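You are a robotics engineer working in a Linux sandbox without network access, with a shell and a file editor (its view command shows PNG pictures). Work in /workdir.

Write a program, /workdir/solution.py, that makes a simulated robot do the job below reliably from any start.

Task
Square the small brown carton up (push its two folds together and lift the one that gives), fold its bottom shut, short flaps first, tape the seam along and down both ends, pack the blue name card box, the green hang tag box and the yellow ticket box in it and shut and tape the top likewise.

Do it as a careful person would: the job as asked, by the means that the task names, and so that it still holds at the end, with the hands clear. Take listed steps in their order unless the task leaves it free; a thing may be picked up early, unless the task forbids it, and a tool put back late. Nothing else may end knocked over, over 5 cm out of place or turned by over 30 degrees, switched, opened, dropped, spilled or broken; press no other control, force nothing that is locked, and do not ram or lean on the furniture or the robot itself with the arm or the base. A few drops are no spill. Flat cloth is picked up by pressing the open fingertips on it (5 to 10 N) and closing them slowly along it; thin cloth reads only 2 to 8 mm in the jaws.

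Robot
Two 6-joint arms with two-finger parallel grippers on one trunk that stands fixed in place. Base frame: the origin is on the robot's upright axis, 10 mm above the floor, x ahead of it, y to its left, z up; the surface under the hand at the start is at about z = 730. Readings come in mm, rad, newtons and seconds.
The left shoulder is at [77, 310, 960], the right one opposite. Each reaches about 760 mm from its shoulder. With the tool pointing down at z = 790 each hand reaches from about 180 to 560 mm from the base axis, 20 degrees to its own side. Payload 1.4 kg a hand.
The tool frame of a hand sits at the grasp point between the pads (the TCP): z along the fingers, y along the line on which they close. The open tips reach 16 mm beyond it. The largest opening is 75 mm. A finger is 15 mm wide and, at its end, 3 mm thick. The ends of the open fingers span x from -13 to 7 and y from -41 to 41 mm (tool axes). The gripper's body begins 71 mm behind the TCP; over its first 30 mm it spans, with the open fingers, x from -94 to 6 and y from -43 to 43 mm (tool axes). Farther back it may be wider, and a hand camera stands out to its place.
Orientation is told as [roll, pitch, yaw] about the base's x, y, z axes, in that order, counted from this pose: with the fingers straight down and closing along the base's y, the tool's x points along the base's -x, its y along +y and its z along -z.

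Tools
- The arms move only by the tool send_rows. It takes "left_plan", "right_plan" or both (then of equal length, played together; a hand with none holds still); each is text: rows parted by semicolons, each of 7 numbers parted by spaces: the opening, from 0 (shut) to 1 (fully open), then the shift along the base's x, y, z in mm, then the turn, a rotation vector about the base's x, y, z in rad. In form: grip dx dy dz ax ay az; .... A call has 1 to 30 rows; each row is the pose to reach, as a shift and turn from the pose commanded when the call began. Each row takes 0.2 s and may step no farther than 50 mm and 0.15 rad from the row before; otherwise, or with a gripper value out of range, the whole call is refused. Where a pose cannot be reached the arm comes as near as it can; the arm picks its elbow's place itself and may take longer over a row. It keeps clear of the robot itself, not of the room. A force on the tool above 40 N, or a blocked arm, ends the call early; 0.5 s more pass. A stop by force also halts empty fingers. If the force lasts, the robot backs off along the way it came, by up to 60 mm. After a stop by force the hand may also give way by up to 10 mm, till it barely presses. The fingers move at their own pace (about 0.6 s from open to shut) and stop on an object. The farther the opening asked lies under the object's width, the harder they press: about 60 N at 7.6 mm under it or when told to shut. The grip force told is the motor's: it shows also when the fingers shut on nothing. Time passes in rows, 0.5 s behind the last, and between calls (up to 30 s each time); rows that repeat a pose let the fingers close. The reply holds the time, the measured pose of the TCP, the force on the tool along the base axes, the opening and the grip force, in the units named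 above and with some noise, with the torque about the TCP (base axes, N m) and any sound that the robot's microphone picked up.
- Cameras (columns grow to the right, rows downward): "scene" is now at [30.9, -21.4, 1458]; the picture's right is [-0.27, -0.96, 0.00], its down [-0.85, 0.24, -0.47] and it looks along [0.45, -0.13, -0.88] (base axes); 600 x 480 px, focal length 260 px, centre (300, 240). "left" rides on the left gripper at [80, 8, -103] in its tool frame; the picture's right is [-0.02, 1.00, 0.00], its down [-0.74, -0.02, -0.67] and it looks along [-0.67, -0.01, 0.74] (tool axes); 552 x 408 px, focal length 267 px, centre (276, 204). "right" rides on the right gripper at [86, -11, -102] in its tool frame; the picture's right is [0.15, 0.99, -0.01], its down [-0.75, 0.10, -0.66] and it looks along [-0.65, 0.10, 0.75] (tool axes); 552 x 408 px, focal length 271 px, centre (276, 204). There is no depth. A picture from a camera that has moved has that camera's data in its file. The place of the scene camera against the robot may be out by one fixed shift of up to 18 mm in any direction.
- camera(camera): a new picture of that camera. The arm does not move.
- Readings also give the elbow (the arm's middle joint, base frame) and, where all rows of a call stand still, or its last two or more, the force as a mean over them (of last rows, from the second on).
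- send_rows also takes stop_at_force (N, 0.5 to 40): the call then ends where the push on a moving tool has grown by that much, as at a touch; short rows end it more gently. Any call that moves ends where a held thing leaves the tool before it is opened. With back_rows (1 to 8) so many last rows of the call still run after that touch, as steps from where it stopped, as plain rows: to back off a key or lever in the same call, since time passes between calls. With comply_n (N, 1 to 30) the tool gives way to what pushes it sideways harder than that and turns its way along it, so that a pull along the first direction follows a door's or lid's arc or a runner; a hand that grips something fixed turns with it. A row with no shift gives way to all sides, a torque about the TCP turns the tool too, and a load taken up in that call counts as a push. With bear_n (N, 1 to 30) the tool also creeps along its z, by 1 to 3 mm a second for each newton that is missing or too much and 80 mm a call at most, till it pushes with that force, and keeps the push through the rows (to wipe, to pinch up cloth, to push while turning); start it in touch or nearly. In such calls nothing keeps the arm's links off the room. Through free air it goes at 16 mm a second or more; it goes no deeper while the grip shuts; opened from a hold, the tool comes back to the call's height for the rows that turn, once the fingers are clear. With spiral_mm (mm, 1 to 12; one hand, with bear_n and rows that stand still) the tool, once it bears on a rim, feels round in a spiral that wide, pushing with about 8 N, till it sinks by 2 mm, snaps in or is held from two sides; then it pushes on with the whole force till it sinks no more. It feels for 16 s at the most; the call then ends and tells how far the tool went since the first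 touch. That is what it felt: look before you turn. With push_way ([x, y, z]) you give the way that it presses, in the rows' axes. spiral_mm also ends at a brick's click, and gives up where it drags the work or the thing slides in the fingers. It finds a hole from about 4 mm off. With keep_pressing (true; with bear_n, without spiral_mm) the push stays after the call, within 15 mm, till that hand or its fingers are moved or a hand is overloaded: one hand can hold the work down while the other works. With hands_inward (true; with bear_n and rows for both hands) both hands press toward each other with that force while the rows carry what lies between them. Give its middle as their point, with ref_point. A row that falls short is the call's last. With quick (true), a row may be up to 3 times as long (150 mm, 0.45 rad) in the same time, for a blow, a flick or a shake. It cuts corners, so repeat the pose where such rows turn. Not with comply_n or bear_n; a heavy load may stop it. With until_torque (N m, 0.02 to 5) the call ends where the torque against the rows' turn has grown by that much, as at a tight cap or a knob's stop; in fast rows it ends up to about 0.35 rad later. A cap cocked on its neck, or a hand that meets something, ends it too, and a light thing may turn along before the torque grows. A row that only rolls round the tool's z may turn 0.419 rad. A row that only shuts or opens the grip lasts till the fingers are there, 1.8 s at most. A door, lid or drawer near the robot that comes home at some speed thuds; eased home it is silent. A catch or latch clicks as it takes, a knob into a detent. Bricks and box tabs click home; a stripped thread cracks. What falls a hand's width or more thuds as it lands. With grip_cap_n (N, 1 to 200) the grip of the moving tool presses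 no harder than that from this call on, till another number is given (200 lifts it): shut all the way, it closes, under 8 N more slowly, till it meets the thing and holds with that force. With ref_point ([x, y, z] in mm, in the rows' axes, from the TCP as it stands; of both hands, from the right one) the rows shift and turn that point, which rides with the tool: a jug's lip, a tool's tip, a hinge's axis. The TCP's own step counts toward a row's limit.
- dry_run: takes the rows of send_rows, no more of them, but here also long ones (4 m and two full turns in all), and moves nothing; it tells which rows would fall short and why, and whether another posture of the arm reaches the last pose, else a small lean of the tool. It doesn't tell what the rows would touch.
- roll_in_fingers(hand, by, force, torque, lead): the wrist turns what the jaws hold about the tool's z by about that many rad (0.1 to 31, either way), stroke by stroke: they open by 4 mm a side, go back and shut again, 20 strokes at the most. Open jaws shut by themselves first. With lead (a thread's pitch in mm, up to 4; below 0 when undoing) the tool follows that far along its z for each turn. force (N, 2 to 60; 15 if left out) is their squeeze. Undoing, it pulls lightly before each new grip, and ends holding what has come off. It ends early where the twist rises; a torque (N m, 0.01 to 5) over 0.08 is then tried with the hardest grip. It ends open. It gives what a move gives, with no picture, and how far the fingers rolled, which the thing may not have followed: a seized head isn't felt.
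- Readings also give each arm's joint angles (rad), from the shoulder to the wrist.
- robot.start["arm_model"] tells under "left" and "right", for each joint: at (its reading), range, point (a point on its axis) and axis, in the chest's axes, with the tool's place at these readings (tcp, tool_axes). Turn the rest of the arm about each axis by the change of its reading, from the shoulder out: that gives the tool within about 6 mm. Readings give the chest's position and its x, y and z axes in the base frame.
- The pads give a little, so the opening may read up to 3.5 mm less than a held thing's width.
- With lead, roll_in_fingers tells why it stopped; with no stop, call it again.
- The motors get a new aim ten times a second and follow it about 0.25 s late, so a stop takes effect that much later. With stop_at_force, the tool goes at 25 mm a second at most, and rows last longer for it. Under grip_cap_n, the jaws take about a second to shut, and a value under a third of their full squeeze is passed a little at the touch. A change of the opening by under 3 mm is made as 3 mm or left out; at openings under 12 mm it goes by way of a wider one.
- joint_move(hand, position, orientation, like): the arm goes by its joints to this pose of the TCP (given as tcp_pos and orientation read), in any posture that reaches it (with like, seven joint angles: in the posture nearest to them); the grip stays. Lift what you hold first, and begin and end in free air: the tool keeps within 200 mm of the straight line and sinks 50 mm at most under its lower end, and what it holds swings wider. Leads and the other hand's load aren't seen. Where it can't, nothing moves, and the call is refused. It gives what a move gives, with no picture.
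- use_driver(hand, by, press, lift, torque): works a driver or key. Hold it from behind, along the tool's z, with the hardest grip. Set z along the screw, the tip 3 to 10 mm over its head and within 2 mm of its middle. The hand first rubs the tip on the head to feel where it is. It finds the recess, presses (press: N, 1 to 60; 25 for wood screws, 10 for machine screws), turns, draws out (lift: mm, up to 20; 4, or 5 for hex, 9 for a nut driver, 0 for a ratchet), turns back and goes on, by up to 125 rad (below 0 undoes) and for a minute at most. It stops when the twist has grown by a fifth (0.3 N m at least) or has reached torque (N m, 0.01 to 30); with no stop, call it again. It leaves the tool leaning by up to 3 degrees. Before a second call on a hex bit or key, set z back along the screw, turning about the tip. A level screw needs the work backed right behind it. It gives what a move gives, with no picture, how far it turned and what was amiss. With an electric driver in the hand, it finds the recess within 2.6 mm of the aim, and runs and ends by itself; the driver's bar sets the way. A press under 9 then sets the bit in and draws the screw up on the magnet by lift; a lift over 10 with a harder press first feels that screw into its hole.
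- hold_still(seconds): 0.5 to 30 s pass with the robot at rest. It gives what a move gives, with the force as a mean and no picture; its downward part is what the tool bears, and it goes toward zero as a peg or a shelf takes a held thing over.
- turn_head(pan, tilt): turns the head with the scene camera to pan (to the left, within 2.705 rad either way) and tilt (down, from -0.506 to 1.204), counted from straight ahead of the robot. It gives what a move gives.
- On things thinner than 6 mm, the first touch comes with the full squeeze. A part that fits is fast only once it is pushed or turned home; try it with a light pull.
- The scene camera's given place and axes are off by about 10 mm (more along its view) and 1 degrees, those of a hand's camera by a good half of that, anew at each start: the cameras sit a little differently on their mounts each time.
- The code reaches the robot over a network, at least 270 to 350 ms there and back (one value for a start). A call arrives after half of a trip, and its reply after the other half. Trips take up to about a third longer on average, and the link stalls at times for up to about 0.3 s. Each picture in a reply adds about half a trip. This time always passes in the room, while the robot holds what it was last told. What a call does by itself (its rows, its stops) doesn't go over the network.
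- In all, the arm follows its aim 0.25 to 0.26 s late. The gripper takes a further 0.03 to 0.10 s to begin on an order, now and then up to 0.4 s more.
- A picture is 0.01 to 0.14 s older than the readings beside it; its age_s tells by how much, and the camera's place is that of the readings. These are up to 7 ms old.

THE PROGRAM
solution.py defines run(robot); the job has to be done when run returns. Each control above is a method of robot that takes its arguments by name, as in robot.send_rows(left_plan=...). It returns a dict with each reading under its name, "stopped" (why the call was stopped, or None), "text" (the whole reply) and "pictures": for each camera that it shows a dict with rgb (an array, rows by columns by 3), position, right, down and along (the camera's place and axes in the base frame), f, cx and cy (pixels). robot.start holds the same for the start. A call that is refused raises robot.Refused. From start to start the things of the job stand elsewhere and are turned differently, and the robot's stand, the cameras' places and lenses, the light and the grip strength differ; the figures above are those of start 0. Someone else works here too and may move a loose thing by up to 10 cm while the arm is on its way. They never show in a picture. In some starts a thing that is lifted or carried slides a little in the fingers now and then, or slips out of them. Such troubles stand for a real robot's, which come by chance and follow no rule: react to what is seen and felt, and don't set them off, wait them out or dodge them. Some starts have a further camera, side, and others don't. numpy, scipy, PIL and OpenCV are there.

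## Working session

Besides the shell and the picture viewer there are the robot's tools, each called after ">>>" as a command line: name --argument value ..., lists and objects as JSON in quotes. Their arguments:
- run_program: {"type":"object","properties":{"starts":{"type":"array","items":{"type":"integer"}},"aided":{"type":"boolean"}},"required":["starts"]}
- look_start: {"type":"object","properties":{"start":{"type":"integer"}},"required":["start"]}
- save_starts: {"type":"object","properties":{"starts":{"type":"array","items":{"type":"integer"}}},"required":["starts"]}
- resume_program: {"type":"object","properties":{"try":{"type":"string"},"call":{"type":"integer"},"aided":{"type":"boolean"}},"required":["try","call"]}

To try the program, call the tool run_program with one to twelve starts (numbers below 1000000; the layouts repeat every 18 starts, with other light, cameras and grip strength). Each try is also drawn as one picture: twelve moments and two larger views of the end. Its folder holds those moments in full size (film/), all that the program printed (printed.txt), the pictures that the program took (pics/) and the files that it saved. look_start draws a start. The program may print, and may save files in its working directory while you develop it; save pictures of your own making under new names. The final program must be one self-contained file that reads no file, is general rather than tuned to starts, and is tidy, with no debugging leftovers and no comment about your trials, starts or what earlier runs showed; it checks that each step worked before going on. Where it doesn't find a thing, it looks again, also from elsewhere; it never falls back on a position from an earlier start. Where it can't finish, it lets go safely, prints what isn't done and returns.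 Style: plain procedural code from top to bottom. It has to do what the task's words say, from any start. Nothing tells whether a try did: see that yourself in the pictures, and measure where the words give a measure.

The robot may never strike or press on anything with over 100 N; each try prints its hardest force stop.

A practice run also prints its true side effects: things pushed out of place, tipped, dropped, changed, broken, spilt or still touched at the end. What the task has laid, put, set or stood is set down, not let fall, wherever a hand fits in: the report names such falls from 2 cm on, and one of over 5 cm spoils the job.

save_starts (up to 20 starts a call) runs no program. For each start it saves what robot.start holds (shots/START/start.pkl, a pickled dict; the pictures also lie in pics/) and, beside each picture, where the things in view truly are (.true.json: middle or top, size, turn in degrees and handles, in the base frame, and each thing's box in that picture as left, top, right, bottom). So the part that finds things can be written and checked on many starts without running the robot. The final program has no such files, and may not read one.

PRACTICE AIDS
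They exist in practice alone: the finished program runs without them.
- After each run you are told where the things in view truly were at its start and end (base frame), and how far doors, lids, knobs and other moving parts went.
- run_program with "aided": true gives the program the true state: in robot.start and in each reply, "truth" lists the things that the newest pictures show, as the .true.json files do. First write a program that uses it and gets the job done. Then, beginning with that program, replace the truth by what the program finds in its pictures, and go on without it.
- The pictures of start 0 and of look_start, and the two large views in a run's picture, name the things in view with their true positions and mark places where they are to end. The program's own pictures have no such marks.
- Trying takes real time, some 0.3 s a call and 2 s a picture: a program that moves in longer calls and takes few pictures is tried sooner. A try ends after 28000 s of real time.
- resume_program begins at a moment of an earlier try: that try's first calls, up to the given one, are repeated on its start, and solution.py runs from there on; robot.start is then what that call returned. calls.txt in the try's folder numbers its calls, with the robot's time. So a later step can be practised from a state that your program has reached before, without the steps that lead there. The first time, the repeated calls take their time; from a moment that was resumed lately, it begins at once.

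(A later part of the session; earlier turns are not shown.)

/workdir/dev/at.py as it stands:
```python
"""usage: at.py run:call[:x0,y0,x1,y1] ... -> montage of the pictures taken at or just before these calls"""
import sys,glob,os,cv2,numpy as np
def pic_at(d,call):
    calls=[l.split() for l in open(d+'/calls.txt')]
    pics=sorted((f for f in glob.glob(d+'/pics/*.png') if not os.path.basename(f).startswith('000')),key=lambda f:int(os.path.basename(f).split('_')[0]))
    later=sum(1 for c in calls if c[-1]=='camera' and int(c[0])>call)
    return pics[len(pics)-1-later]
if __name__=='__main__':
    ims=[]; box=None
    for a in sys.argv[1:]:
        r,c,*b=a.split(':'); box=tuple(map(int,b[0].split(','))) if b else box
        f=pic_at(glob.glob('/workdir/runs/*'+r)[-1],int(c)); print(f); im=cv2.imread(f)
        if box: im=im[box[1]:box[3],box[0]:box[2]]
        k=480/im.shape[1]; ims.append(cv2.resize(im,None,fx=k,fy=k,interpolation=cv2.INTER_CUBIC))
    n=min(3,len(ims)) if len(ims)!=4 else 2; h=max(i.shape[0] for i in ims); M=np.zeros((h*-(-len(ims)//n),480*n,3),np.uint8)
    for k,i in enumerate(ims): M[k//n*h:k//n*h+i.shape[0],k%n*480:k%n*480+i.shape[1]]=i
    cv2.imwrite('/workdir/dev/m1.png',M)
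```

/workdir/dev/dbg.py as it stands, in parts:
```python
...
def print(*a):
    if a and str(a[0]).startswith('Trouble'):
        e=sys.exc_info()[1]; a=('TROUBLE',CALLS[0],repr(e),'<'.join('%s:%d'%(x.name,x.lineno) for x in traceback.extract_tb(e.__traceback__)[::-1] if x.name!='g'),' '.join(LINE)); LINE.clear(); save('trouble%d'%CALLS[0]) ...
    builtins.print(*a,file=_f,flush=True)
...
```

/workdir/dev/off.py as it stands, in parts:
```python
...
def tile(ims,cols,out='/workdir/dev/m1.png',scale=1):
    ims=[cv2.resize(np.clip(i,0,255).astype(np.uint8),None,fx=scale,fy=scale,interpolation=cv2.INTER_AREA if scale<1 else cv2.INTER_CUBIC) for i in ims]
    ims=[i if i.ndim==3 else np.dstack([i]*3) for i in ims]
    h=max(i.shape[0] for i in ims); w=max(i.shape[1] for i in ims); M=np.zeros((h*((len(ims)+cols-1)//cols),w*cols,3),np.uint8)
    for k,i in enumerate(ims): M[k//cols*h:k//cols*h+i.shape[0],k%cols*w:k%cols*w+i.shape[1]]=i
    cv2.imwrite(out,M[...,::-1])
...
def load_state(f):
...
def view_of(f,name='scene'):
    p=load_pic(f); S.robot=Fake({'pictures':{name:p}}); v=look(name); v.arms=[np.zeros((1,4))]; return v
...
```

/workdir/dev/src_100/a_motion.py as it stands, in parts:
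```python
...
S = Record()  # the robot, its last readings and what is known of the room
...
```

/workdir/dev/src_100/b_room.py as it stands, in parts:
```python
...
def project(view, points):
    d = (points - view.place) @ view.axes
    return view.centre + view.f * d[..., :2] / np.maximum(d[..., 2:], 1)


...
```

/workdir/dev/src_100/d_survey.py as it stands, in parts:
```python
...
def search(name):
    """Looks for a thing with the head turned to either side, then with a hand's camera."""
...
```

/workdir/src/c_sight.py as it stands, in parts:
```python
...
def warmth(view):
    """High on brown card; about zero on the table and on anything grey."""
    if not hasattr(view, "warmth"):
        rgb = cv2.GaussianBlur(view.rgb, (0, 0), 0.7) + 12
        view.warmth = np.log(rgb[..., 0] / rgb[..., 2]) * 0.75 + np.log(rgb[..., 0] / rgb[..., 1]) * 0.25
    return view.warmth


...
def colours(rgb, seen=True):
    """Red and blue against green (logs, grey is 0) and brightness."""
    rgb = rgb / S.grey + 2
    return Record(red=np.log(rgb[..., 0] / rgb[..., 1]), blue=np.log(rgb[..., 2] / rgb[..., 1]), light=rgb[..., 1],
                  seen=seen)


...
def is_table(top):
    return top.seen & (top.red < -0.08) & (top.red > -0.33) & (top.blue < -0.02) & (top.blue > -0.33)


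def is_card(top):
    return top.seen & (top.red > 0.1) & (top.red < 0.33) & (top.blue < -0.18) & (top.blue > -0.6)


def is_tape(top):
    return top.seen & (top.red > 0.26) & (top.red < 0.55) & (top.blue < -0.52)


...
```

```bash
cd /workdir; for d in runs/101_start*; do echo "== $d $(grep STEP $d/out.txt|tail -1)"; grep -E "TROUBLE|FAILED|DONE|held thing left|HAUL" $d/out.txt|cut -c1-190|head -7; done
```

```text
== runs/101_start108 STEP 16 putting the tape gun back call 672 t 1650.4 cpu 82
DONE call 691 t 1700.8
== runs/101_start109 STEP 9 turning the carton over call 500 t 1103.0 cpu 71
TROUBLE 518 Failed('the carton has been moved') check_carton:1308<carry_carton:1699<bring_carton:1754<turn_over:2459<carry_out:2497 
TROUBLE 560 Failed('the left arm is held up on its way') travel:465<carry_carton:1698<bring_carton:1754<turn_over:2459<carry_out:2497 
TROUBLE 576 Failed('the carton is not found') locate_carton:1299<look_afresh:2483<carry_out:2496 
TROUBLE 588 Failed('the carton is not found') locate_carton:1299<look_afresh:2483<carry_out:2496 
FAILED 589 Failed('turning the carton over') steps:2592<main:2683<run:2602
== runs/101_start110 STEP 16 putting the tape gun back call 649 t 1603.2 cpu 91
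DONE call 667 t 1662.7
== runs/101_start111 STEP 16 putting the tape gun back call 690 t 1671.7 cpu 96
DONE call 710 t 1734.1
== runs/101_start112 STEP 16 putting the tape gun back call 680 t 1688.2 cpu 105
DONE call 698 t 1740.3
== runs/101_start113 STEP 16 putting the tape gun back call 625 t 1580.9 cpu 83
DONE call 642 t 1636.8
== runs/101_start114 STEP 16 putting the tape gun back call 957 t 2212.1 cpu 99
NOTE 70 take_up<take_box ['stopped in row 7 (left hand): the held thing left the tool; '] [-21 52 62 34 12 -18]
TROUBLE 416 Failed('the tape does not stick on the near end') tape_near_end:2313<tape_seam:2330<shut_and_tape:2350<carry_out:2497 f72,9 74,5SR 88,4R
NOTE 671 take_up<take_box ['stopped in row 7 (left hand): the held thing left the tool; '] [-2 47 72 28 1 -0]
NOTE 704 take_up<take_box ['stopped in row 6 (left hand): the held thing left the tool; '] [-1 49 64 65 1 0]
DONE call 960 t 2226.3
== runs/101_start116 STEP 4 standing it bottom up call 108 t 300.2 cpu 33
TROUBLE 125 Failed('the carton is not found') locate_carton:1299<carry_carton:1712<bring_carton:1754<stand_up:2455<carry_out:2497 
TROUBLE 137 Failed('the carton is not found') locate_carton:1299<look_afresh:2483<carry_out:2496 
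TROUBLE 149 Failed('the carton is not found') locate_carton:1299<look_afresh:2483<carry_out:2496 
TROUBLE 161 Failed('the carton is not found') locate_carton:1299<look_afresh:2483<carry_out:2496 
FAILED 162 Failed('standing it bottom up') steps:2592<main:2683<run:2602
== runs/101_start118 STEP 16 putting the tape gun back call 681 t 1789.9 cpu 125
NOTE 350 carry_gun<shut_and_tape ['stopped in row 7 (right hand): the held thing left the tool; '] [11 22 120 35 -14 -99]
NOTE 410 take_up<take_box ['stopped in row 6 (left hand): the held thing left the tool; '] [5 46 69 59 1 -1]
DONE call 701 t 1854.8
== runs/101_start121 STEP 15 taping the top call 558 t 1435.1 cpu 71
NOTE 327 carry_gun<shut_and_tape ['stopped in row 30 (right hand): the held thing left the tool; '] [-22 53 68 76 -0 1]
NOTE 580 carry_gun<tape_far_end ['stopped in row 5 (right hand): the held thing left the tool; '] [-14 48 76 71 -2 -8]
TROUBLE 582 Failed('the tape gun has slipped out of the hand') tape_far_end:2286<tape_seam:2320<shut_and_tape:2350<carry_out:2497 
TROUBLE 617 Failed('the tape gun is not found') search:1250<look_round:1257<look_over:1264<take_gun:2097<shut_and_tape:2348<carry_out:2497 
TROUBLE 645 Failed('the tape gun is not found') search:1250<look_round:1257<look_over:1264<take_gun:2097<shut_and_tape:2348<carry_out:2497 
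TROUBLE 673 Failed('the tape gun is not found') search:1250<look_round:1257<look_over:1264<take_gun:2097<shut_and_tape:2348<carry_out:2497 
FAILED 674 Failed('taping the top') steps:2592<main:2683<run:2602
== runs/101_start122 STEP 16 putting the tape gun back call 659 t 1660.2 cpu 88
NOTE 670 travel<set_down ['stopped in row 4 (right hand): the held thing left the tool; '] [-19 52 58 53 -29 57]
DONE call 693 t 1742.1
== runs/101_start125 STEP 16 putting the tape gun back call 684 t 1766.3 cpu 99
DONE call 702 t 1821.3
```

```bash
cd /workdir && cat src/g_turn.py; sed -n '/STEP 4/,$p' runs/101_start116/out.txt | cut -c1-200 | head -12; echo; sed -n '/STEP 7/,$p' runs/101_start109/out.txt | grep -v "meas\|land\| top " | cut -c1-220 | head -40
```

```text
# ---------------------------------------------------------------- standing the carton up and turning it over

FLAP_GRIP, CRADLING_FORCE, OFF_MIDDLE = 25, 7, 50


def facing(direction):
    """The number of the carton's wall that faces this way."""
    return int(np.argmin([wall.R[:, 1] @ direction for wall in panels(S.carton)[::3]]))


def with_flaps(carton, end, ks, angle):
    flaps = carton.flaps.copy()
    flaps[end, ks] = angle * DEG
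    return carton_with(carton, flaps=flaps)


def stands_at(spot, within=1.0):
    return (np.linalg.norm(S.carton.place - spot.place) < 22 * within
            and abs(wrap(S.carton.yaw - spot.yaw, np.pi)) < 7 * DEG * within)


def pinch(flap, inward, slant):
    """A hand holding a flap by its faces, the fingers slanting along it."""
    out, inward = flap.R[:, 2], inward * flap.R[:, 0]
    return aim(flap.middle + 14 * out - 15 * inward + 4 * Z,
               tool_axes(np.sin(slant * DEG) * inward - np.cos(slant * DEG) * out, -inward), point=NONE)


def holds_flap(hand):
    return S.now[hand + "_width"] > 1.5


def ways_to_carry(spot, stance, tips):
    """Each way to stand the carton at the spot by one flap: the hand, the carton's stages and the hand's goals."""
    carton, end = S.carton, BOTTOM if stance[2, 2] > 0 else TOP
    tipping = turn_vector(stance @ carton.stance.T)
    least = wrap(spot.yaw - carton.yaw - np.pi / 4, np.pi) + np.pi / 4
    hands = HANDS[::-1] if np.allclose(carton.stance, LYING) else HANDS
    far_first = sorted((0, 2), key=lambda k: panels(carton)[3 * k].R[:, 1] @ [1, 0.5, 0])
    for swing, hand, k in product((least, least - np.pi), hands, [facing(Z)] if tips else far_first):
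        stages = [with_flaps(carton_with(carton, place=carton.place + part * (spot.place - carton.place),
                                         yaw=carton.yaw + part * swing, stance=turn(part * tipping) @ carton.stance),
                             end, k, np.interp(part, [0, 0.4, 1], [-24, 0, 6]) if tips else carton.flaps[end, k] / DEG)
                  for part in np.linspace(0, 1, 9)]
        flaps = [panels(stage)[3 * k + 1 + end] for stage in stages]
        inward = np.sign(flaps[0].R[:, 0] @ [0.5, -SIDE[hand], 0])
        for way, slant in product((inward, -inward), (35, 25, 15, 45)):
            path = [pinch(flap, way, slant) for flap in flaps]
            before = changed(path[0], (48 if slant < 40 else 60) * flaps[0].R[:, 2] - 14 * tips * Z, opening=50 + 25 * tips)
            yield hand, stages, [before, *path]


def carry_carton(spot, stance):
    """Takes the carton by a flap and stands it at the spot with that flap up."""
    carton, solids = S.carton, obstacles("carton")
    tips = not np.allclose(carton.stance, stance)
    hand, stages, (before, *path) = max(ways_to_carry(spot, stance, tips),
                                        key=lambda way: min(12, ease(way[0], way[2], solids)))
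    travel(**{hand: before})
    check_carton()
    settle(hand, within=3)
    move(10, **{hand: changed(path[0], -14 * tips * Z, opening=before.opening)})
    move(options=dict(grip_cap_n=FLAP_GRIP),
         **{hand: [changed(path[0], -down * tips * Z) for down in (12, 9, 6, 3, 0, 0, 0)]})
    carried = (holds_flap(hand)
               and move(20 if tips else 12, **{hand: [changed(goal, (25 if tips else 6) * Z) for goal in path[1:]]})
               and move(8, **{hand: changed(path[-1], -4 * Z)}))
    loose = open_fingers(hand, 40 if carried else OPEN)
    move(15, **{hand: changed(loose, -60 * loose.R[:, 2] if carried else loose.R @ before.R.T @ (before.place - path[0].place))})
    guesses = [carton_with(carton, place=stage.place, yaw=stage.yaw, stance=landed)
               for stage in (stages[-1:] if carried else stages[::-4]) for landed in (stance, carton.stance)[:1 + tips]]
    keep_carton(guesses[0])
    locate_carton([*guesses, carton], shear=0.15 if np.allclose(carton.stance, LYING) else 0.04)


def cradling(hand, spot, first, part, up=0, gap=0, force=0):
    """A fingertip on a long wall of the carton at this spot, when that has been tipped by a part of a right angle."""
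    ahead, tipped = heading((1 - part) * wrap(spot.yaw, np.pi)), part * np.pi / 2
    wrist = (first + np.interp(part, [0.35, 1], [0, 55])) * DEG
    inward, toe = SIDE[hand] * cross(ahead, Z), np.cos(wrist) * ahead - np.sin(wrist) * Z
    height = (LENGTH / 2 + BOARD + OFF_MIDDLE) * np.sin(tipped) + 110 * np.cos(tipped) + up
    return aim(spot.place - OFF_MIDDLE * (1 - part) * ahead + (S.table + height) * Z - (WIDTH / 2 + BOARD + gap) * inward,
               tool_axes(inward + 0.3 * toe, toe), push=force * (inward + 0.05 * Z))


def tipping_margin(spot, first):
    return min(reach_margin(hand, [cradling(hand, spot, first, part, gap=30) for part in (0, 1)]) for hand in HANDS)


def tip_on_end():
    """Two fingertips lift the near half of the carton by its long walls, so that it swings onto its far end."""
    carton, end = S.carton, carton_with(S.carton, yaw=0.0, stance=ON_END)
    first = max(range(30, 71, 5), key=partial(tipping_margin, carton))

    def go(step, *stages):
        move(step, **{hand: [cradling(hand, carton, first, *stage) for stage in stages] for hand in HANDS})

    travel(**{hand: cradling(hand, carton, first, 0, 20, 30) for hand in HANDS})
    check_carton()
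    go(10, (0, 0, 14))
    settle(*HANDS, within=3)
    go(4, (0, 0, 0), (0, 0, 0, CRADLING_FORCE))
    go(8, *((part, np.interp(part, [0.2, 0.6], [0, 14]), 0, CRADLING_FORCE) for part in np.linspace(0.1, 1, 10)))
    go(5, (1, -6, 0, CRADLING_FORCE), (1, -6, 0), (1, 0, 30))
    keep_carton(end)
    locate_carton([end, carton, carton_with(end, stance=TOP_UP)], shear=0.03)


def bring_carton(spot, stance, within=1.0):
    """Gets the carton, however it stands now, to stand at the spot with the wanted end up."""
    for attempt in range(8):
        if np.allclose(S.carton.stance, stance) and stands_at(spot, within + attempt / 8):
            return
        if S.carton.stance[2, 2] * stance[2, 2] > -0.5:
            carry_carton(spot, stance)
        elif np.allclose(stance, BOTTOM_UP):
            break
        elif stands_at(S.taping[BOTTOM], 2):
            tip_on_end()
        else:
            raise Failed("the carton stands where it cannot be turned over")
    raise Failed("the carton does not come to stand as it should")
STEP 4 standing it bottom up call 108 t 300.2 cpu 33
CARRY_CARTON 108
TROUBLE 125 Failed('the carton is not found') locate_carton:1299<carry_carton:1712<bring_carton:1754<stand_up:2455<carry_out:2497 
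TROUBLE 137 Failed('the carton is not found') locate_carton:1299<look_afresh:2483<carry_out:2496 
TROUBLE 149 Failed('the carton is not found') locate_carton:1299<look_afresh:2483<carry_out:2496 
TROUBLE 161 Failed('the carton is not found') locate_carton:1299<look_afresh:2483<carry_out:2496 
FAILED 162 Failed('standing it bottom up') steps:2592<main:2683<run:2602
## 165 crash  C[345 17 854] y-90 t90 sh=82

STEP 7 taping the bottom call 259 t 674.9 cpu 49
GUN 270 (-72, 22, -1) 21.7
GUN 287 (-52, 12, 1) 21.7
## 299 pushed True [-9 7 -2][5 -1 -16] C[435 -43 848] y-5 t90 bb=89 fb=90 lb=90 sh=87
NOTE 384 roll<press_on ['heard: snap, rip']
NOTE 394 roll<press_on ['heard: snap, rip']
NOTE 434 roll<press_on ['heard: snap, rip']
NOTE 475 cut_tape<tape_near_end ['heard: snap']
  cut 476 108,-15 107,-20 107,-24 106,-29 105,-31 99,-33 100,-35 | C[452 -46 848] y-4 t90 bb=90 fb=90 lb=90 sh=87 [5 1 -8]
SEE 491 BOTTOM_UP [456 24] yaw -4 sh 90 0.57  | C[450 -46 848] y-4 t90
TAPED 0.95
[-0.55 -0.63 -0.55] 0.5119279827755621
[ 0.86 -0.1  -0.5 ] 0.8646980072610051
STEP 8 putting the tape gun aside call 499 t 1103.0 cpu 67
STEP 9 turning the carton over call 500 t 1103.0 cpu 71
TIP_ON_END 500
SEE 516 TOP_UP [452 20] yaw 1 sh 93 0.48  | C[457 -56 845] y89 t87
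CARRY_CARTON 516
TROUBLE 518 Failed('the carton has been moved') check_carton:1308<carry_carton:1699<bring_carton:1754<turn_over:2459<carry_out:2497 
SEE 524 TOP_UP [353 114] yaw 29 sh 88 0.39  | C[395 57 845] y120 t87 sh=87
CARRY_CARTON 525
  check 527 bring_carton 0.17
SEE 536 LYING [278 214] yaw 201 sh 73 0.48  | C[320 108 848] y17 t90 sh=87
CARRY_CARTON 536
SEE 552 LYING [303 172] yaw 17 sh 113 0.39  | C[308 129 846] y18 t89 sh=87
CARRY_CARTON 552
NOTE 553 travel<carry_carton ["left hand out of reach, : row 14 (row 14: the arm would meet the robot's body; short by 6.0 mm and 0.035 rad)"] [49 5 135 61 -48 31]
NOTE 554 shy_away<travel ["left hand out of reach, : row 1 (row 1: the arm would meet the robot's body; short by 6.0 mm and 0.087 rad)"] [49 5 135 61 -48 31]
NOTE 555 travel<carry_carton ["left hand out of reach, : row 1 (row 1: the arm would meet the robot's body; short by 28.0 mm and 0.14 rad)"] [49 5 135 61 -48 31]
NOTE 557 travel<carry_carton ["left hand out of reach, : row 4 (row 4: the arm would meet the robot's body; short by 13.0 mm and 0.052 rad)"] [51 4 138 58 -58 38]
NOTE 559 travel<carry_carton ["left hand out of reach, : row 2 (row 2: the arm would meet the robot's body; short by 3.0 mm and 0.017 rad)"] [48 2 136 58 -66 40]
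NOTE 560 shy_away<travel ["left hand out of reach, : row 1 (row 1: the arm would meet the robot's body; short by 14.0 mm and 0.087 rad)"] [48 2 136 58 -66 40]
TROUBLE 560 Failed('the left arm is held up on its way') travel:465<carry_carton:1698<bring_carton:1754<turn_over:2459<carry_out:2497 
NOTE 564 free_hands<carry_out ["left hand out of reach, : row 1 (row 1: the arm would meet the robot's body; short by 29.0 mm and 0.105 rad)"] [48 2 136 58 -66 40]
NOTE 565 travel<park ["left hand out of reach, : row 1 (row 1: the arm would meet the robot's body; short by 20.0 mm and 0.087 rad)"] [48 2 136 58 -66 40]
RELAX 568 left travel<park
TROUBLE 576 Failed('the carton is not found') locate_carton:1299<look_afresh:2483<carry_out:2496 
TROUBLE 588 Failed('the carton is not found') locate_carton:1299<look_afresh:2483<carry_out:2496 
FAILED 589 Failed('turning the carton over') steps:2592<main:2683<run:2602
## 592 crash  C[295 116 843] y14 t88 sh=87
```

```bash
cd /workdir && python3 dev/at.py 101_start116:108:100,100,500,400 101_start116:121 101_start109:500 101_start109:518 101_start109:530 101_start121:590
```

```text
/workdir/runs/101_start116/pics/133_scene.png
/workdir/runs/101_start116/pics/147_scene.png
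/workdir/runs/101_start109/pics/539_scene.png
/workdir/runs/101_start109/pics/557_scene.png
/workdir/runs/101_start109/pics/566_scene.png
/workdir/runs/101_start121/pics/621_scene.png
```

View /workdir/dev/m1.png

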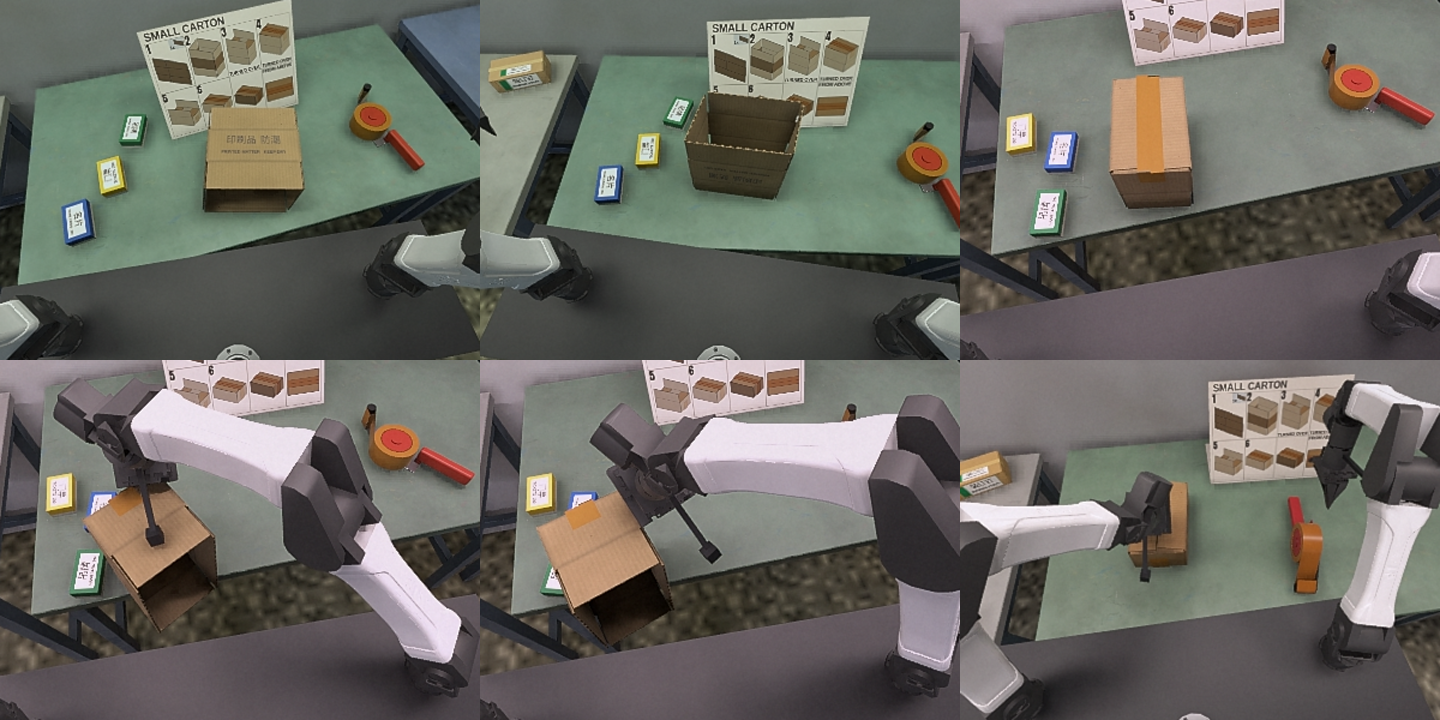

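```bash
cd /workdir && sed -n '1,128p' src/c_sight.py; sed -n '/^def colours/,/^def top_view/p' src/c_sight.py; sed -n '/^def drawn_to_card/,/^# ----/p' src/c_sight.py | head -90
```

```text
# ---------------------------------------------------------------- fitting outlines to pictures

CORNERS = np.array([[a, b, c] for a in (-1, 1) for b in (-1, 1) for c in (-1, 1)], float)
TIP_CORNER = TIP + [3, 0, 0]
EDGES = [(axis, np.insert([a, b], axis, 0.0)) for axis in range(3) for a in (-1.0, 1.0) for b in (-1.0, 1.0)]


def corners(solid):
    return solid.middle + (CORNERS * solid.half) @ solid.R.T


def in_sight(view, points, margin=6):
    """Which points lie in the picture and are not hidden by the robot."""
    pixels = project(view, points)
    rays = points - view.place
    length = np.linalg.norm(rays, axis=-1)
    seen = (rays @ view.axes[:, 2] > 40) & (pixels > 3).all(-1) & (pixels < np.array(view.rgb.shape[1::-1]) - 4).all(-1)
    for ball in np.vstack(view.arms):
        d = ball[:3] - view.place
        if d @ d > 75 ** 2:
            along = rays @ d / length
            seen &= (along < 0) | (along > length + ball[3]) | (d @ d - along ** 2 > (ball[3] + margin) ** 2)
    if view.place[2] > 880:
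        seen &= view.place[0] + rays[..., 0] * np.minimum(1, (view.place[2] - 870) / np.maximum(-rays[..., 2], 1)) > 168
    return seen


def silhouette(view, solids):
    mask = np.zeros(view.rgb.shape[:2], np.uint8)
    for solid in solids:
        pixels = np.clip(project(view, corners(solid)), -3000, 3000)
        cv2.fillConvexPoly(mask, cv2.convexHull(np.round(pixels * 16).astype(np.int32)), 1, shift=4)
    return mask.astype(np.float32)


def outline(view, solids, spacing=6):
    """Points on the visible outline of the solids: solid's number, place in its axes, pixel, outward normal."""
    number, local, normals = [], [], []
    for i, solid in enumerate(solids):
        eye = (view.place - solid.middle) @ solid.R
        for axis, signs in EDGES:
            if np.sum(signs * eye > solid.half) == 1 and solid.half[axis] > 6:
                count = max(2, int(2 * solid.half[axis] / spacing))
                points = signs + np.outer(np.linspace(-1, 1, count + 2)[1:-1], np.eye(3)[axis])
                out = cross(np.eye(3)[axis], signs * solid.half - eye)
                out = (solid.R @ out * np.sign(out @ signs)) @ view.axes
                number += [i] * count
                local += list(points)
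                normals += [unit(out[:2])] * count
    number, local, normals = np.array(number), np.array(local), np.array(normals)
    points = placed(solids, number, local)
    pixels = project(view, points)
    beside = sample(silhouette(view, solids), pixels[:, None] + normals[:, None] * np.array([[2], [3.5], [6]]))
    keep = (beside.max(1) < 0.5) & in_sight(view, points)
    return number[keep], local[keep], pixels[keep], normals[keep]


def placed(solids, number, local):
    middle, R, half = (np.array([getattr(solid, key) for solid in solids])[number] for key in ("middle", "R", "half"))
    return middle + np.einsum("nij,nj->ni", R, local * half)


def warmth(view):
    """High on brown card; about zero on the table and on anything grey."""
    if not hasattr(view, "warmth"):
        rgb = cv2.GaussianBlur(view.rgb, (0, 0), 0.7) + 12
        view.warmth = np.log(rgb[..., 0] / rgb[..., 2]) * 0.75 + np.log(rgb[..., 0] / rgb[..., 1]) * 0.25
    return view.warmth


def match_outline(view, solids, radius, signal):
    """For each outline point, the place nearby where the signal falls most steeply outward."""
    number, local, pixels, normals = outline(view, solids)
    if not len(number):
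        return Record(number=number, local=local, pixels=pixels, normals=normals, expected=0)
    steps = np.arange(-radius - 3, radius + 3.1, 0.5)
    line = pixels[:, None] + normals[:, None] * steps[:, None]
    tangent = normals[:, None, ::-1] * [1, -1]
    profile = np.mean([sample(signal(view), line + k * tangent) for k in (-1.5, 0, 1.5)], 0)
    fall = -ndimage.gaussian_filter1d(profile, 2, axis=1, order=1)[:, 5:-5] * 7
    steps = steps[5:-5]
    best = 1 + (fall * (1 - 0.4 * (steps / radius) ** 2))[:, 1:-1].argmax(1)
    a, b, c = (fall[np.arange(len(best)), best + k] for k in (-1, 0, 1))
    good = (b > 0.12) & (b >= a) & (b >= c)
    found = pixels + normals * (steps[best] + 0.25 * (c - a) / np.maximum(2 * b - a - c, 1e-6))[:, None]
    return Record(number=number[good], local=local[good], pixels=found[good], normals=normals[good],
                  expected=len(number))


def fit(views, model, start, spread, radii, signal=warmth):
    """Parameters, near the start, at which model(parameters) has the outline that the views show.

    Also gives the share of the outline that is found where the model has it."""
    start, spread = np.array(start, float), np.array(spread, float)

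    def misses(z):
        solids = model(start + z * spread)
        return np.concatenate([np.sum((project(view, placed(solids, m.number, m.local)) - m.pixels) * m.normals, 1)
                               for view, m in zip(views, matches)])

    z = np.zeros(len(start))
    for radius in radii:
        solids = model(start + z * spread)
        matches = [match_outline(view, solids, radius, signal) for view in views]
        miss = misses(z)
        slope = np.column_stack([(misses(z + 0.01 * e) - miss) / 0.01 for e in np.eye(len(z))])
        change = np.zeros(len(z))
        for scale in np.linspace(radius, max(0.5, radius / 5), 6):
            weight = 1 / (1 + ((miss + slope @ change) / scale) ** 2) / (1.5 + scale) ** 2
            change = -np.linalg.solve(slope.T * weight @ slope + np.eye(len(z)), slope.T @ (weight * miss) + z)
        z = z + change
    return start + z * spread, np.sum(np.abs(misses(z)) < 1.5) / max(1, sum(m.expected for m in matches))


# ---------------------------------------------------------------- the carton's shape
# Carton axes: x along the long walls, y from the front wall to the back wall, z toward the bottom flaps.

LENGTH, WIDTH, BOARD, FLAP = 220.0, 140.0, 3.5, 70.5
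LONG_HALF, SHORT_HALF = 45.5, 42.0  # half the height of a long wall, of a short wall
FLAT = 2 * DEG
BOTTOM, TOP = 0, 1
LYING, BOTTOM_UP, ON_END, TOP_UP = turn(np.pi / 2 * X), np.eye(3), turn(np.pi / 2 * Y), turn(np.pi * Y)


def carton_axes(carton):
    return turn(carton.yaw * Z) @ carton.stance

def colours(rgb, seen=True):
    """Red and blue against green (logs, grey is 0) and brightness."""
    rgb = rgb / S.grey + 2
    return Record(red=np.log(rgb[..., 0] / rgb[..., 1]), blue=np.log(rgb[..., 2] / rgb[..., 1]), light=rgb[..., 1],
                  seen=seen)


def top_view(view, height):
def drawn_to_card(view, carton, spread):
    """The carton changed so that its silhouette covers most brown card and least else, and how well it does."""
    picture = colours(cv2.GaussianBlur(view.rgb, (0, 0), 0.8))
    card = (2.0 * (is_card(picture) | is_tape(picture)) - 1).astype(np.float32)
    for reach in (70, 15):
        shape = silhouette(view, panels(carton))
        x, y, w, h = cv2.boundingRect(shape.astype(np.uint8))
        window = np.pad(card, reach, constant_values=-1)[y:y + h + 2 * reach, x:x + w + 2 * reach]
        best = cv2.minMaxLoc(cv2.matchTemplate(window, shape[y:y + h, x:x + w], cv2.TM_CCORR))[3]
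        middle = np.mean([solid.middle for solid in panels(carton)], 0)
        slope = project(view, middle + [X, Y]) - project(view, middle)
        carton = carton_with(carton, place=carton.place + np.r_[np.linalg.solve(slope.T, np.array(best) - reach), 0])
    values, score = carton_values(carton), np.vdot(silhouette(view, panels(carton)), card)
    for size in (2, 1, 1, 1, 0.5, 0.5, 0.5, 0.25, 0.25, 0.25):
        for step in np.diag(size * spread)[spread > 0]:
            for trial in (values + step, values - step):
                covered = np.vdot(silhouette(view, panels(carton_from(carton, trial))), card)
                if covered > score:
                    values, score = trial, covered
    return carton_from(carton, values), score


def tape_mismatch(view, carton):
    """At how many of the carton's pixels there is tape where none should be, or none where it should."""
    strips = [strip for end in carton.taped for strip in tape_strips(carton, end)
              if strip.R[:, 1] @ (view.place - strip.middle) < 0]
    seen = is_tape(colours(cv2.GaussianBlur(view.rgb, (0, 0), 0.8)))
    return np.vdot(silhouette(view, panels(carton)), np.abs(silhouette(view, strips) - seen))


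def slot_darkness(views, carton):
    """How dark the slots between the upper layer's flaps are, where this turn of the flat carton has them."""
    along = heading(carton.yaw)
    rows = np.array([[carton.place + (S.table + 12) * Z + x * along + y * cross(Z, along) for x in np.arange(-56, -23, 2)]
                     for y in (-105, -90, -75, -60, 60, 75, 90, 105)])
    dips = []
    for view in views:
        light = sample(view.rgb[..., 0], project(view, rows))[in_sight(view, rows).all(1)]
        dips += list(1 - light.min(1) / np.median(light, 1))
    return np.median(dips) if dips else 0


def right_way_round(views, carton):
    return max((carton, carton_with(carton, yaw=wrap(carton.yaw + np.pi))), key=lambda c: slot_darkness(views, c))


def between_fingertips(views, camera):
    """The middle between the open fingertips' near corners, in the camera's axes."""
    eye = Record(place=camera.place, axes=camera.axes, f=views[0].f, centre=views[0].centre)
    light = np.percentile([view.rgb.max(2) for view in views], 65, axis=0)
    steps = np.arange(-30, 30.1, 0.25)
    rays = []
    for side in (-1, 1):
        tip, root = project(eye, TIP_CORNER + [[0, 38.3 * side, 0], [0, 40.3 * side, -20]])
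        along = unit(tip - root)
        grid = tip + steps[:, None, None] * along + steps[:, None] * along[::-1] * [-1, 1]
        window = sample(light, grid)
        parts = ndimage.label(window < np.percentile(window, [4, 60]).mean())[0]
        cells = np.argwhere(parts == 1 + np.bincount(parts[:8].ravel(), minlength=2)[1:].argmax())
        end = cells[:, 0].max()
        pixel = grid[end, int(round(cells[cells[:, 0] > end - 10, 1].mean()))]
        rays.append(np.r_[(pixel - eye.centre) / eye.f, 1])
    depths = np.linalg.lstsq(np.c_[-rays[0], rays[1]], 76.6 * camera.axes[1], rcond=None)[0]
    return depths @ rays / 2


def calibrate(views, carton):
    """Fits the joints' offsets, the cameras' errors and the table's height to views of the flat carton."""
    arm_spread = np.r_[np.array([0.4, 0.4, 0.4, 2.5, 2.5, 2.5]) * DEG, 7, 7, 7, 0.3, 0.3, 0.5, [0.4 * DEG] * 3]
    tips = {hand: between_fingertips([view for view in views if view.name == hand], S.camera[hand]) for hand in HANDS}

    def model(v):
        S.table, S.camera["scene"].error = v[3], v[4:10]
        for hand, part in zip(HANDS, (v[10:25], v[25:40])):
            camera = S.camera[hand]
            misplaced = (TIP_CORNER - camera.place) @ camera.axes - turn(part[12:]) @ tips[hand]
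            camera.error = part[9:] + np.r_[misplaced, NONE]
            S.arm[hand].offset, S.arm[hand].shift = part[:6], part[6:9]
        for view in views:
            located(view)
        keep_carton(carton_with(carton, place=np.r_[v[:2], 0], yaw=v[2]))
        return S.things["carton"]

    return fit(views, model, np.r_[carton.place[:2], carton.yaw, 740, np.zeros(36)],
               np.r_[20, 20, 0.1, 12, 8, 8, 10, [0.8 * DEG] * 3, arm_spread, arm_spread],
               (45, 35, 25, 16, 10, 6, 4, 3, 2))[1]


def match_colours(views):
    """Makes the hand cameras see the table and the flat carton in the colours that the first view has."""
```

```bash
cd /workdir && sed -n '128,171p' src/c_sight.py; sed -n '/^def carton_values/,/^def drawn_to_card/p' src/c_sight.py; grep -n "is_card\|locate_carton" src/*.py | cut -c1-170; python3 - <<'E'
exec(open('/workdir/dev/off.py').read()); sys.path.insert(0,'/workdir/dev'); from at import pic_at
ims=[]
for d,st,c in (('101_start116','04',115),('101_start109','09',516)):
    d='/workdir/runs/'+d; load_state(d+'/state_%s.pkl'%st); 
    if c==115: c=119
    f=pic_at(d,c); print(f,S.grey); v=view_of(f); p=colours(cv2.GaussianBlur(v.rgb,(0,0),0.8)); x,y=project(v,S.carton.place+840*Z).astype(int); w=np.s_[y-65:y+65,x-80:x+80]
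    ims+=[v.rgb[w]*1.5,np.dstack([is_card(p),is_tape(p),is_table(p)])[w]*255.,(p.red[w]+0.3)*300,(-p.blue[w])*400,(warmth(v)[w]+.2)*300]
tile(ims,5,scale=2.2)
E
```

```text
def panels(carton):
    """The carton resting on the table: for front, right, back and left in turn the wall, bottom flap and top flap."""
    a, b = LENGTH / 2 * X, WIDTH / 2 * heading(carton.shear)
    hinges = [-a - b, a - b, a + b, b - a, -a - b]
    parts = []
    for k in range(4):
        along, middle = unit(hinges[k + 1] - hinges[k]), (hinges[k] + hinges[k + 1]) / 2
        inward = cross(Z, along)
        middle = middle - BOARD / 2 * inward
        length, half = (WIDTH, SHORT_HALF) if k % 2 else (LENGTH, LONG_HALF)
        parts.append((middle, np.column_stack([along, inward, Z]), [length, BOARD, 2 * half]))
        for end, up in ((BOTTOM, Z), (TOP, -Z)):
            out = np.cos(carton.flaps[end, k]) * up + np.sin(carton.flaps[end, k]) * inward
            parts.append((middle + half * up + FLAP / 2 * out, np.column_stack([along, cross(out, along), out]),
                          [length - 5, BOARD, FLAP]))
    R = carton_axes(carton)
    solids = [block(R @ middle, R @ axes, size) for middle, axes, size in parts]
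    bearing_parts = solids if abs(R[2, 2]) > 0.1 else solids[::3]
    origin = np.r_[carton.place[:2], S.table - min(corners(solid)[:, 2].min() for solid in bearing_parts)]
    return [block(origin + solid.middle, solid.R, 2 * solid.half) for solid in solids]


def tape_strips(carton, end):
    """The tape along one seam and down both short walls, as thin solids with y pointing into the carton."""
    walls = panels(carton)[::3]
    along, out = walls[0].R[:, 0], walls[0].R[:, 2] * (1 if end == BOTTOM else -1)
    seam = block((walls[0].middle + walls[2].middle) / 2 + (LONG_HALF + BOARD) * out,
                 np.column_stack([along, -out, cross(out, along)]), [LENGTH, 0, TAPE_WIDTH])
    return [seam] + [block(wall.middle + 22 * out - BOARD / 2 * wall.R[:, 1], wall.R, [TAPE_WIDTH, 0, 48])
                     for wall in walls[1::2]]


def carton_with(carton, **values):
    return Record(**{**vars(carton), **values})


def keep_carton(carton):
    S.carton, S.things["carton"] = carton, panels(carton)


# ---------------------------------------------------------------- finding things on the table

def carton_values(carton):
    return np.r_[carton.place[:2], carton.yaw, carton.shear, carton.flaps.ravel()]


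def carton_from(carton, v):
    return carton_with(carton, place=np.r_[v[:2], 0], yaw=v[2], shear=np.clip(v[3], FLAT, 135 * DEG),
                       flaps=v[4:].reshape(2, 4))


def leeway(shear=0.0, flaps=0.0):
    """How far the carton's values may have changed."""
    return np.r_[15, 15, 0.1, shear, np.broadcast_to(flaps, (2, 4)).ravel()]


def refit_carton(views, carton, spread=leeway(), radii=(5, 3, 2)):
    values, share = fit(views, lambda v: panels(carton_from(carton, v)), carton_values(carton), spread, radii)
    return carton_from(carton, values), share


def drawn_to_card(view, carton, spread):
src/c_sight.py:222:def is_card(top):
src/c_sight.py:266:    score, middle, yaw = best_place([(is_card(top) - 1.0 * is_table(top), patch(-180, 180, -116, 116), 220)],
src/c_sight.py:295:    card = (2.0 * (is_card(picture) | is_tape(picture)) - 1).astype(np.float32)
src/c_sight.py:387:                              for part in (is_table(top), is_card(top) & (S.inland > 0))], 0)
src/d_survey.py:151:def locate_carton(guesses, **freedom):
src/f_square.py:67:        carton = locate_carton([S.carton])
src/f_square.py:164:        shear = locate_carton(guesses, shear=0.2).shear / DEG
src/g_turn.py:74:    locate_carton([*guesses, carton], shear=0.15 if np.allclose(carton.stance, LYING) else 0.04)
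src/g_turn.py:107:    locate_carton([end, carton, carton_with(end, stance=TOP_UP)], shear=0.03)
src/h_fold.py:97:        locate_carton([S.carton], shear=0.04)
src/h_fold.py:101:        locate_carton([S.carton], shear=0.04)
src/h_fold.py:112:    carton, view = locate_carton([S.carton], shear=0.03), look("scene")
src/h_fold.py:114:    card = is_card(picture) & (silhouette(view, panels(carton)) > 0)
src/h_fold.py:148:    locate_carton([S.carton], shear=0.03)
src/i_tape.py:381:    locate_carton([S.carton])
src/m_run.py:33:    locate_carton([S.carton] + [with_flaps(S.carton, upper_end(), [0, 2], 50)] * int(held), shear=0.04)
/workdir/runs/101_start116/pics/145_scene.png [0.98 1.   0.96]
/workdir/runs/101_start109/pics/555_scene.png [1.12 1.   1.07]
```

View /workdir/dev/m1.png

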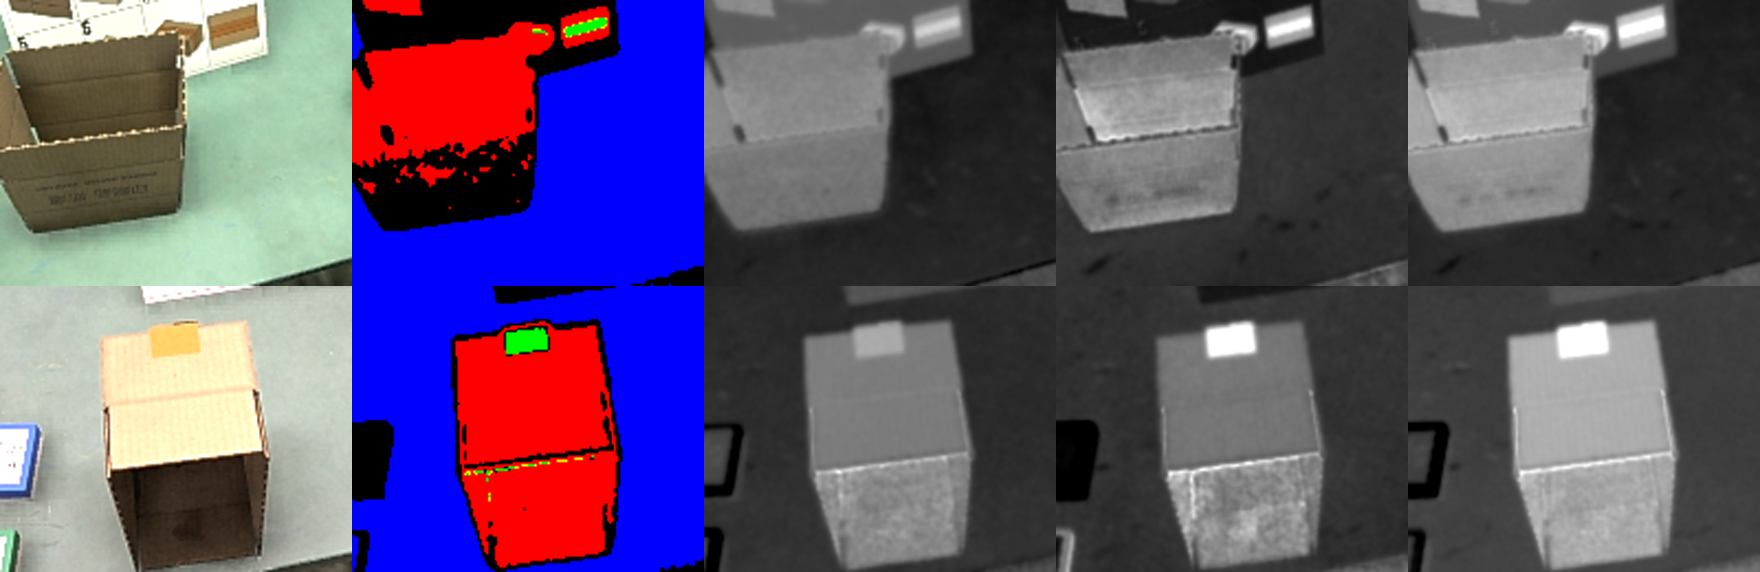

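```bash
cd /workdir && for s in 109 114; do grep -E "^  (land|top|cut)|TROUBLE|pushed" runs/101_start$s/out.txt | sed -E 's/ (bb|fb|lb|rb|bt|ft|lt|rt)=[0-9]+//g' | sed -n '/land/,$p' | cut -c1-260 | head -15; echo; done; python3 - <<'E'
import cv2,glob,numpy as np
fs=sorted(glob.glob('/workdir/runs/101_*/ends_*.png')); ims=[]
for f in fs:
    im=cv2.resize(cv2.imread(f),None,fx=.45,fy=.45,interpolation=cv2.INTER_AREA); cv2.putText(im,f.split('start')[1][:-4].replace('/ends',''),(3,12),0,.4,(255,255,255)); ims.append(im)
while len(ims)%3: ims.append(0*ims[0])
cv2.imwrite('/workdir/dev/m1.png',np.vstack([np.hstack(ims[i:i+3]) for i in range(0,len(ims),3)]))
E
```

```text
  land True 355 f-126,-54 -121,-53 -121,-49 -121,-49 -120,-49 -120,-47 -120,-43R -120,-43 -120,-36R -120,-33 -120,-28 -120,-25 -120,-20 -120,-15R f-96,12 -96,11R | C[435 -43 848] y-5 t90 sh=87 [3 1 -1]
  top 361 -46,12RR | C[435 -43 848] y-5 t90 sh=87 [5 -1 -2]
  top 370 71,10RRRRRR | C[435 -43 848] y-5 t90 sh=87 [8 1 -2]
  land False 386 80,9 85,9R f122,-14 116,-14SR | C[437 -43 848] y-5 t90 sh=87 [1 5 -7]
  land False 426 f68,14 67,11SR 80,11R 81,10 85,10 88,11 92,11 95,11R f119,-15 115,-14 112,-13 111,-14 107,-14 107,-16 | C[445 -45 848] y-5 t90 sh=87 [1 5 -7]
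  land True 453 f65,14 66,11SRR 78,10R 82,11 84,11 89,11R f112,-11 108,-13R | C[445 -45 848] y-5 t90 sh=87 [1 5 -7]
  cut 476 108,-15 107,-20 107,-24 106,-29 105,-31 99,-33 100,-35 | C[452 -46 848] y-4 t90 sh=87 [5 1 -8]
TROUBLE 518 Failed('the carton has been moved') check_carton:1308<carry_carton:1699<bring_carton:1754<turn_over:2459<carry_out:2497 
TROUBLE 560 Failed('the left arm is held up on its way') travel:465<carry_carton:1698<bring_carton:1754<turn_over:2459<carry_out:2497 
TROUBLE 576 Failed('the carton is not found') locate_carton:1299<look_afresh:2483<carry_out:2496 
TROUBLE 588 Failed('the carton is not found') locate_carton:1299<look_afresh:2483<carry_out:2496 

  land True 294 f-113,-55 -106,-53 -106,-52 -106,-47 -105,-44R -105,-41 -105,-39 -105,-36R -106,-31 -106,-27 -106,-24 -106,-21 -106,-16R f-78,12R -76,10R | C[405 -44 859] y5 t90 sh=89 [10 6 -1]
  top 298 -28,12RRR | C[405 -44 859] y5 t90 sh=89 [12 5 -2]
  top 310 89,5RRRRRR | C[405 -44 859] y5 t90 sh=89 [11 7 0]
  land False 342 99,5R 103,4 107,5 110,4R f136,-24 129,-23 125,-22 125,-24 125,-31 125,-33 | C[413 -43 859] y6 t90 sh=89 [5 8 -5]
  land False 374 f81,9 81,5SR 94,5R 95,5 100,4 104,4R f129,-28 125,-28 123,-28 123,-32 123,-34 123,-39 | C[415 -44 859] y6 t90 sh=89 [5 9 -4]
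  land False 406 f76,9 76,5 89,5R 91,4 94,4 99,4 103,4R f127,-28 123,-30 123,-29 123,-33 123,-37 123,-39 | C[415 -44 859] y6 t90 sh=89 [6 8 -3]
TROUBLE 416 Failed('the tape does not stick on the near end') tape_near_end:2313<tape_seam:2330<shut_and_tape:2350<carry_out:2497 f72,9 74,5SR 88,4R
## 454 pushed True [-11 3 -2][5 -2 -12] C[424 -45 859] y6 t90 bt=-2 sh=89
  land True 495 f-122,-56 -115,-56 -116,-52 -116,-45 -116,-45 -115,-41R -115,-39 -115,-36R -116,-28 -115,-26 -115,-24 -116,-19 -115,-17 -115,-11R f-87,13 -87,12R | C[423 -44 859] y6 t90 sh=89 [11 5 -3]
  top 501 -37,14RRR | C[423 -44 859] y6 t90 sh=89 [12 5 -5]
  top 513 80,7RRRRRR | C[423 -43 859] y6 t90 sh=89 [12 8 -1]
  land True 537 90,6R 95,6 98,5 102,5R f127,-19 117,-19R | C[432 -43 859] y8 t90 sh=89 [8 8 -4]
  cut 555 111,-22R 111,-31 111,-34 111,-38 111,-42R | C[438 -41 859] y8 t90 sh=89 [11 7 -6]
## 754 pushed True [-2 1 -3][-0 4 -1] [-1 -4 -2][-0 -3 -2] C[492 15 790] y-88 t90 sh=89
## 804 pushed True [-1 1 -3][-0 -1 -7] [-4 -0 -1][2 5 -13] C[443 169 790] y-7 t90 sh=89
```

View /workdir/dev/m1.png

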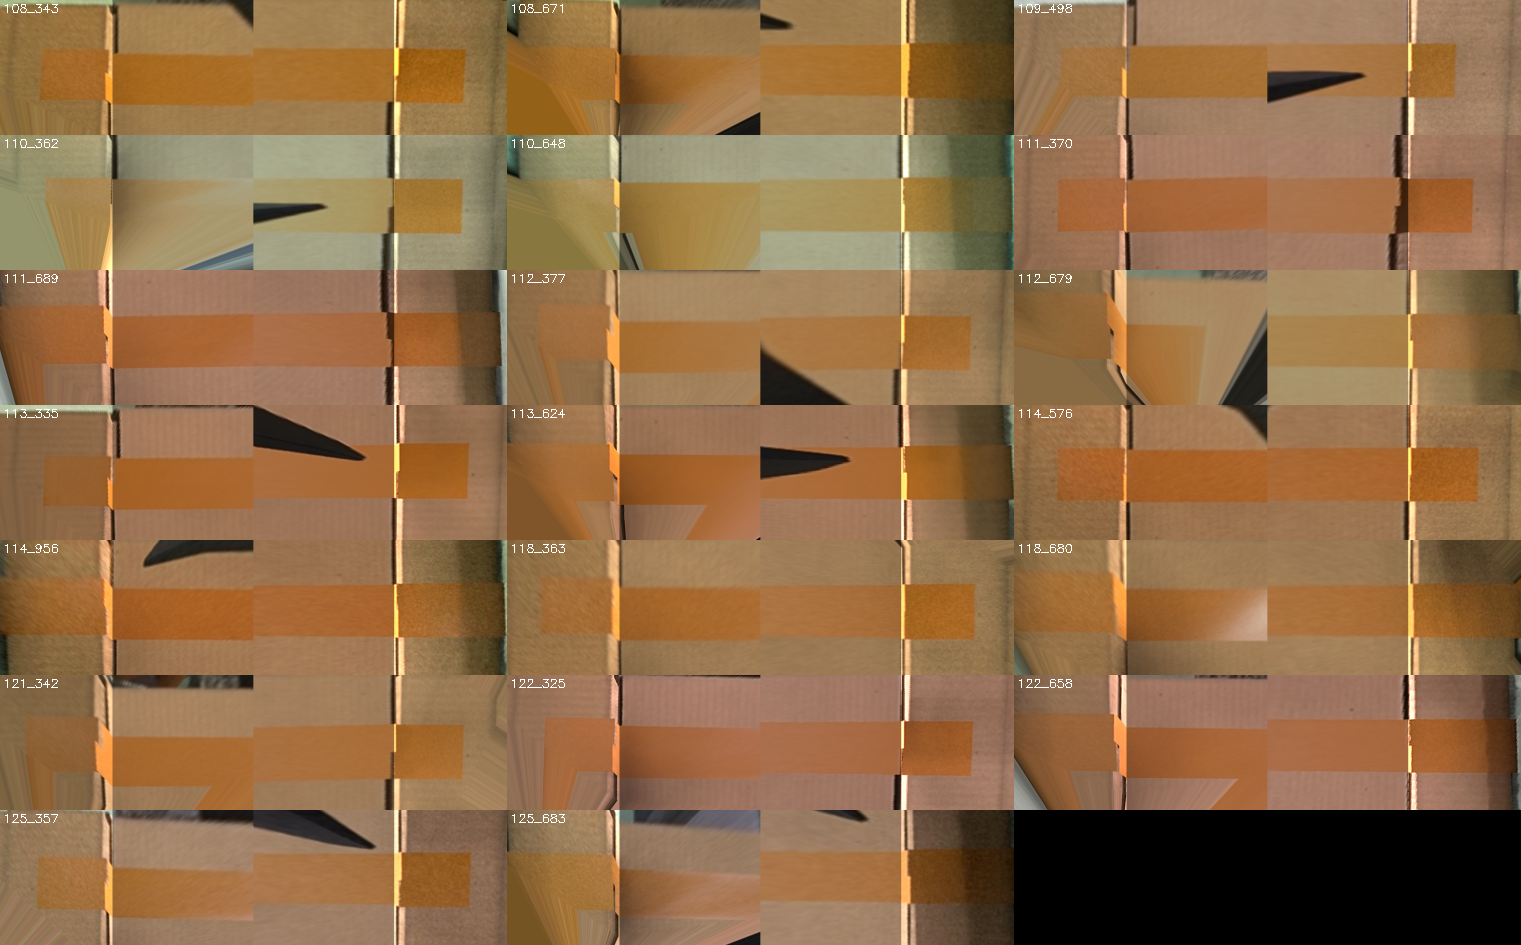

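```bash
cd /workdir && cat > dev/s39.py <<'E'
"""near-end landings"""
import glob,re,sys
for f in sorted(sum((glob.glob('/workdir/runs/%s*/out.txt'%a) for a in sys.argv[1:]),[])):
    L=open(f).read().split('\n'); o=[]
    for i,l in enumerate(L):
        if l.startswith('  land True') and re.search(r'f-\d+,\d+ -\d+,(\d+)',l): top=int(re.search(r'f-\d+,\d+ -\d+,(\d+)',l)[1]); first=True
        m=l.startswith('  land') and re.search(r'f(1\d\d),(-\d+)',l)
        if m and first: o.append('%d%s'%(top-int(m[2]),'' if 'True' in l else 'F')); first=False
        elif m: o[-1]+='F' if 'False' in l else 't'
        if l.startswith('  cut'): o[-1]+='/%d'%(top-int(re.findall(r',(-\d+)',l.split('|')[0])[-1]))
    n=int(f.split('start')[1][:-8])
    if o: print('%d(L%d)'%(n,n%18),*o,end=';  ')
E
python3 dev/s39.py 095 099 100 101
```

```text
Traceback (most recent call last):
  File "/workdir/dev/s39.py", line 8, in <module>
    if m and first: o.append('%d%s'%(top-int(m[2]),'' if 'True' in l else 'F')); first=False
             ^^^^^
NameError: name 'first' is not defined. Did you mean: 'list'?
```

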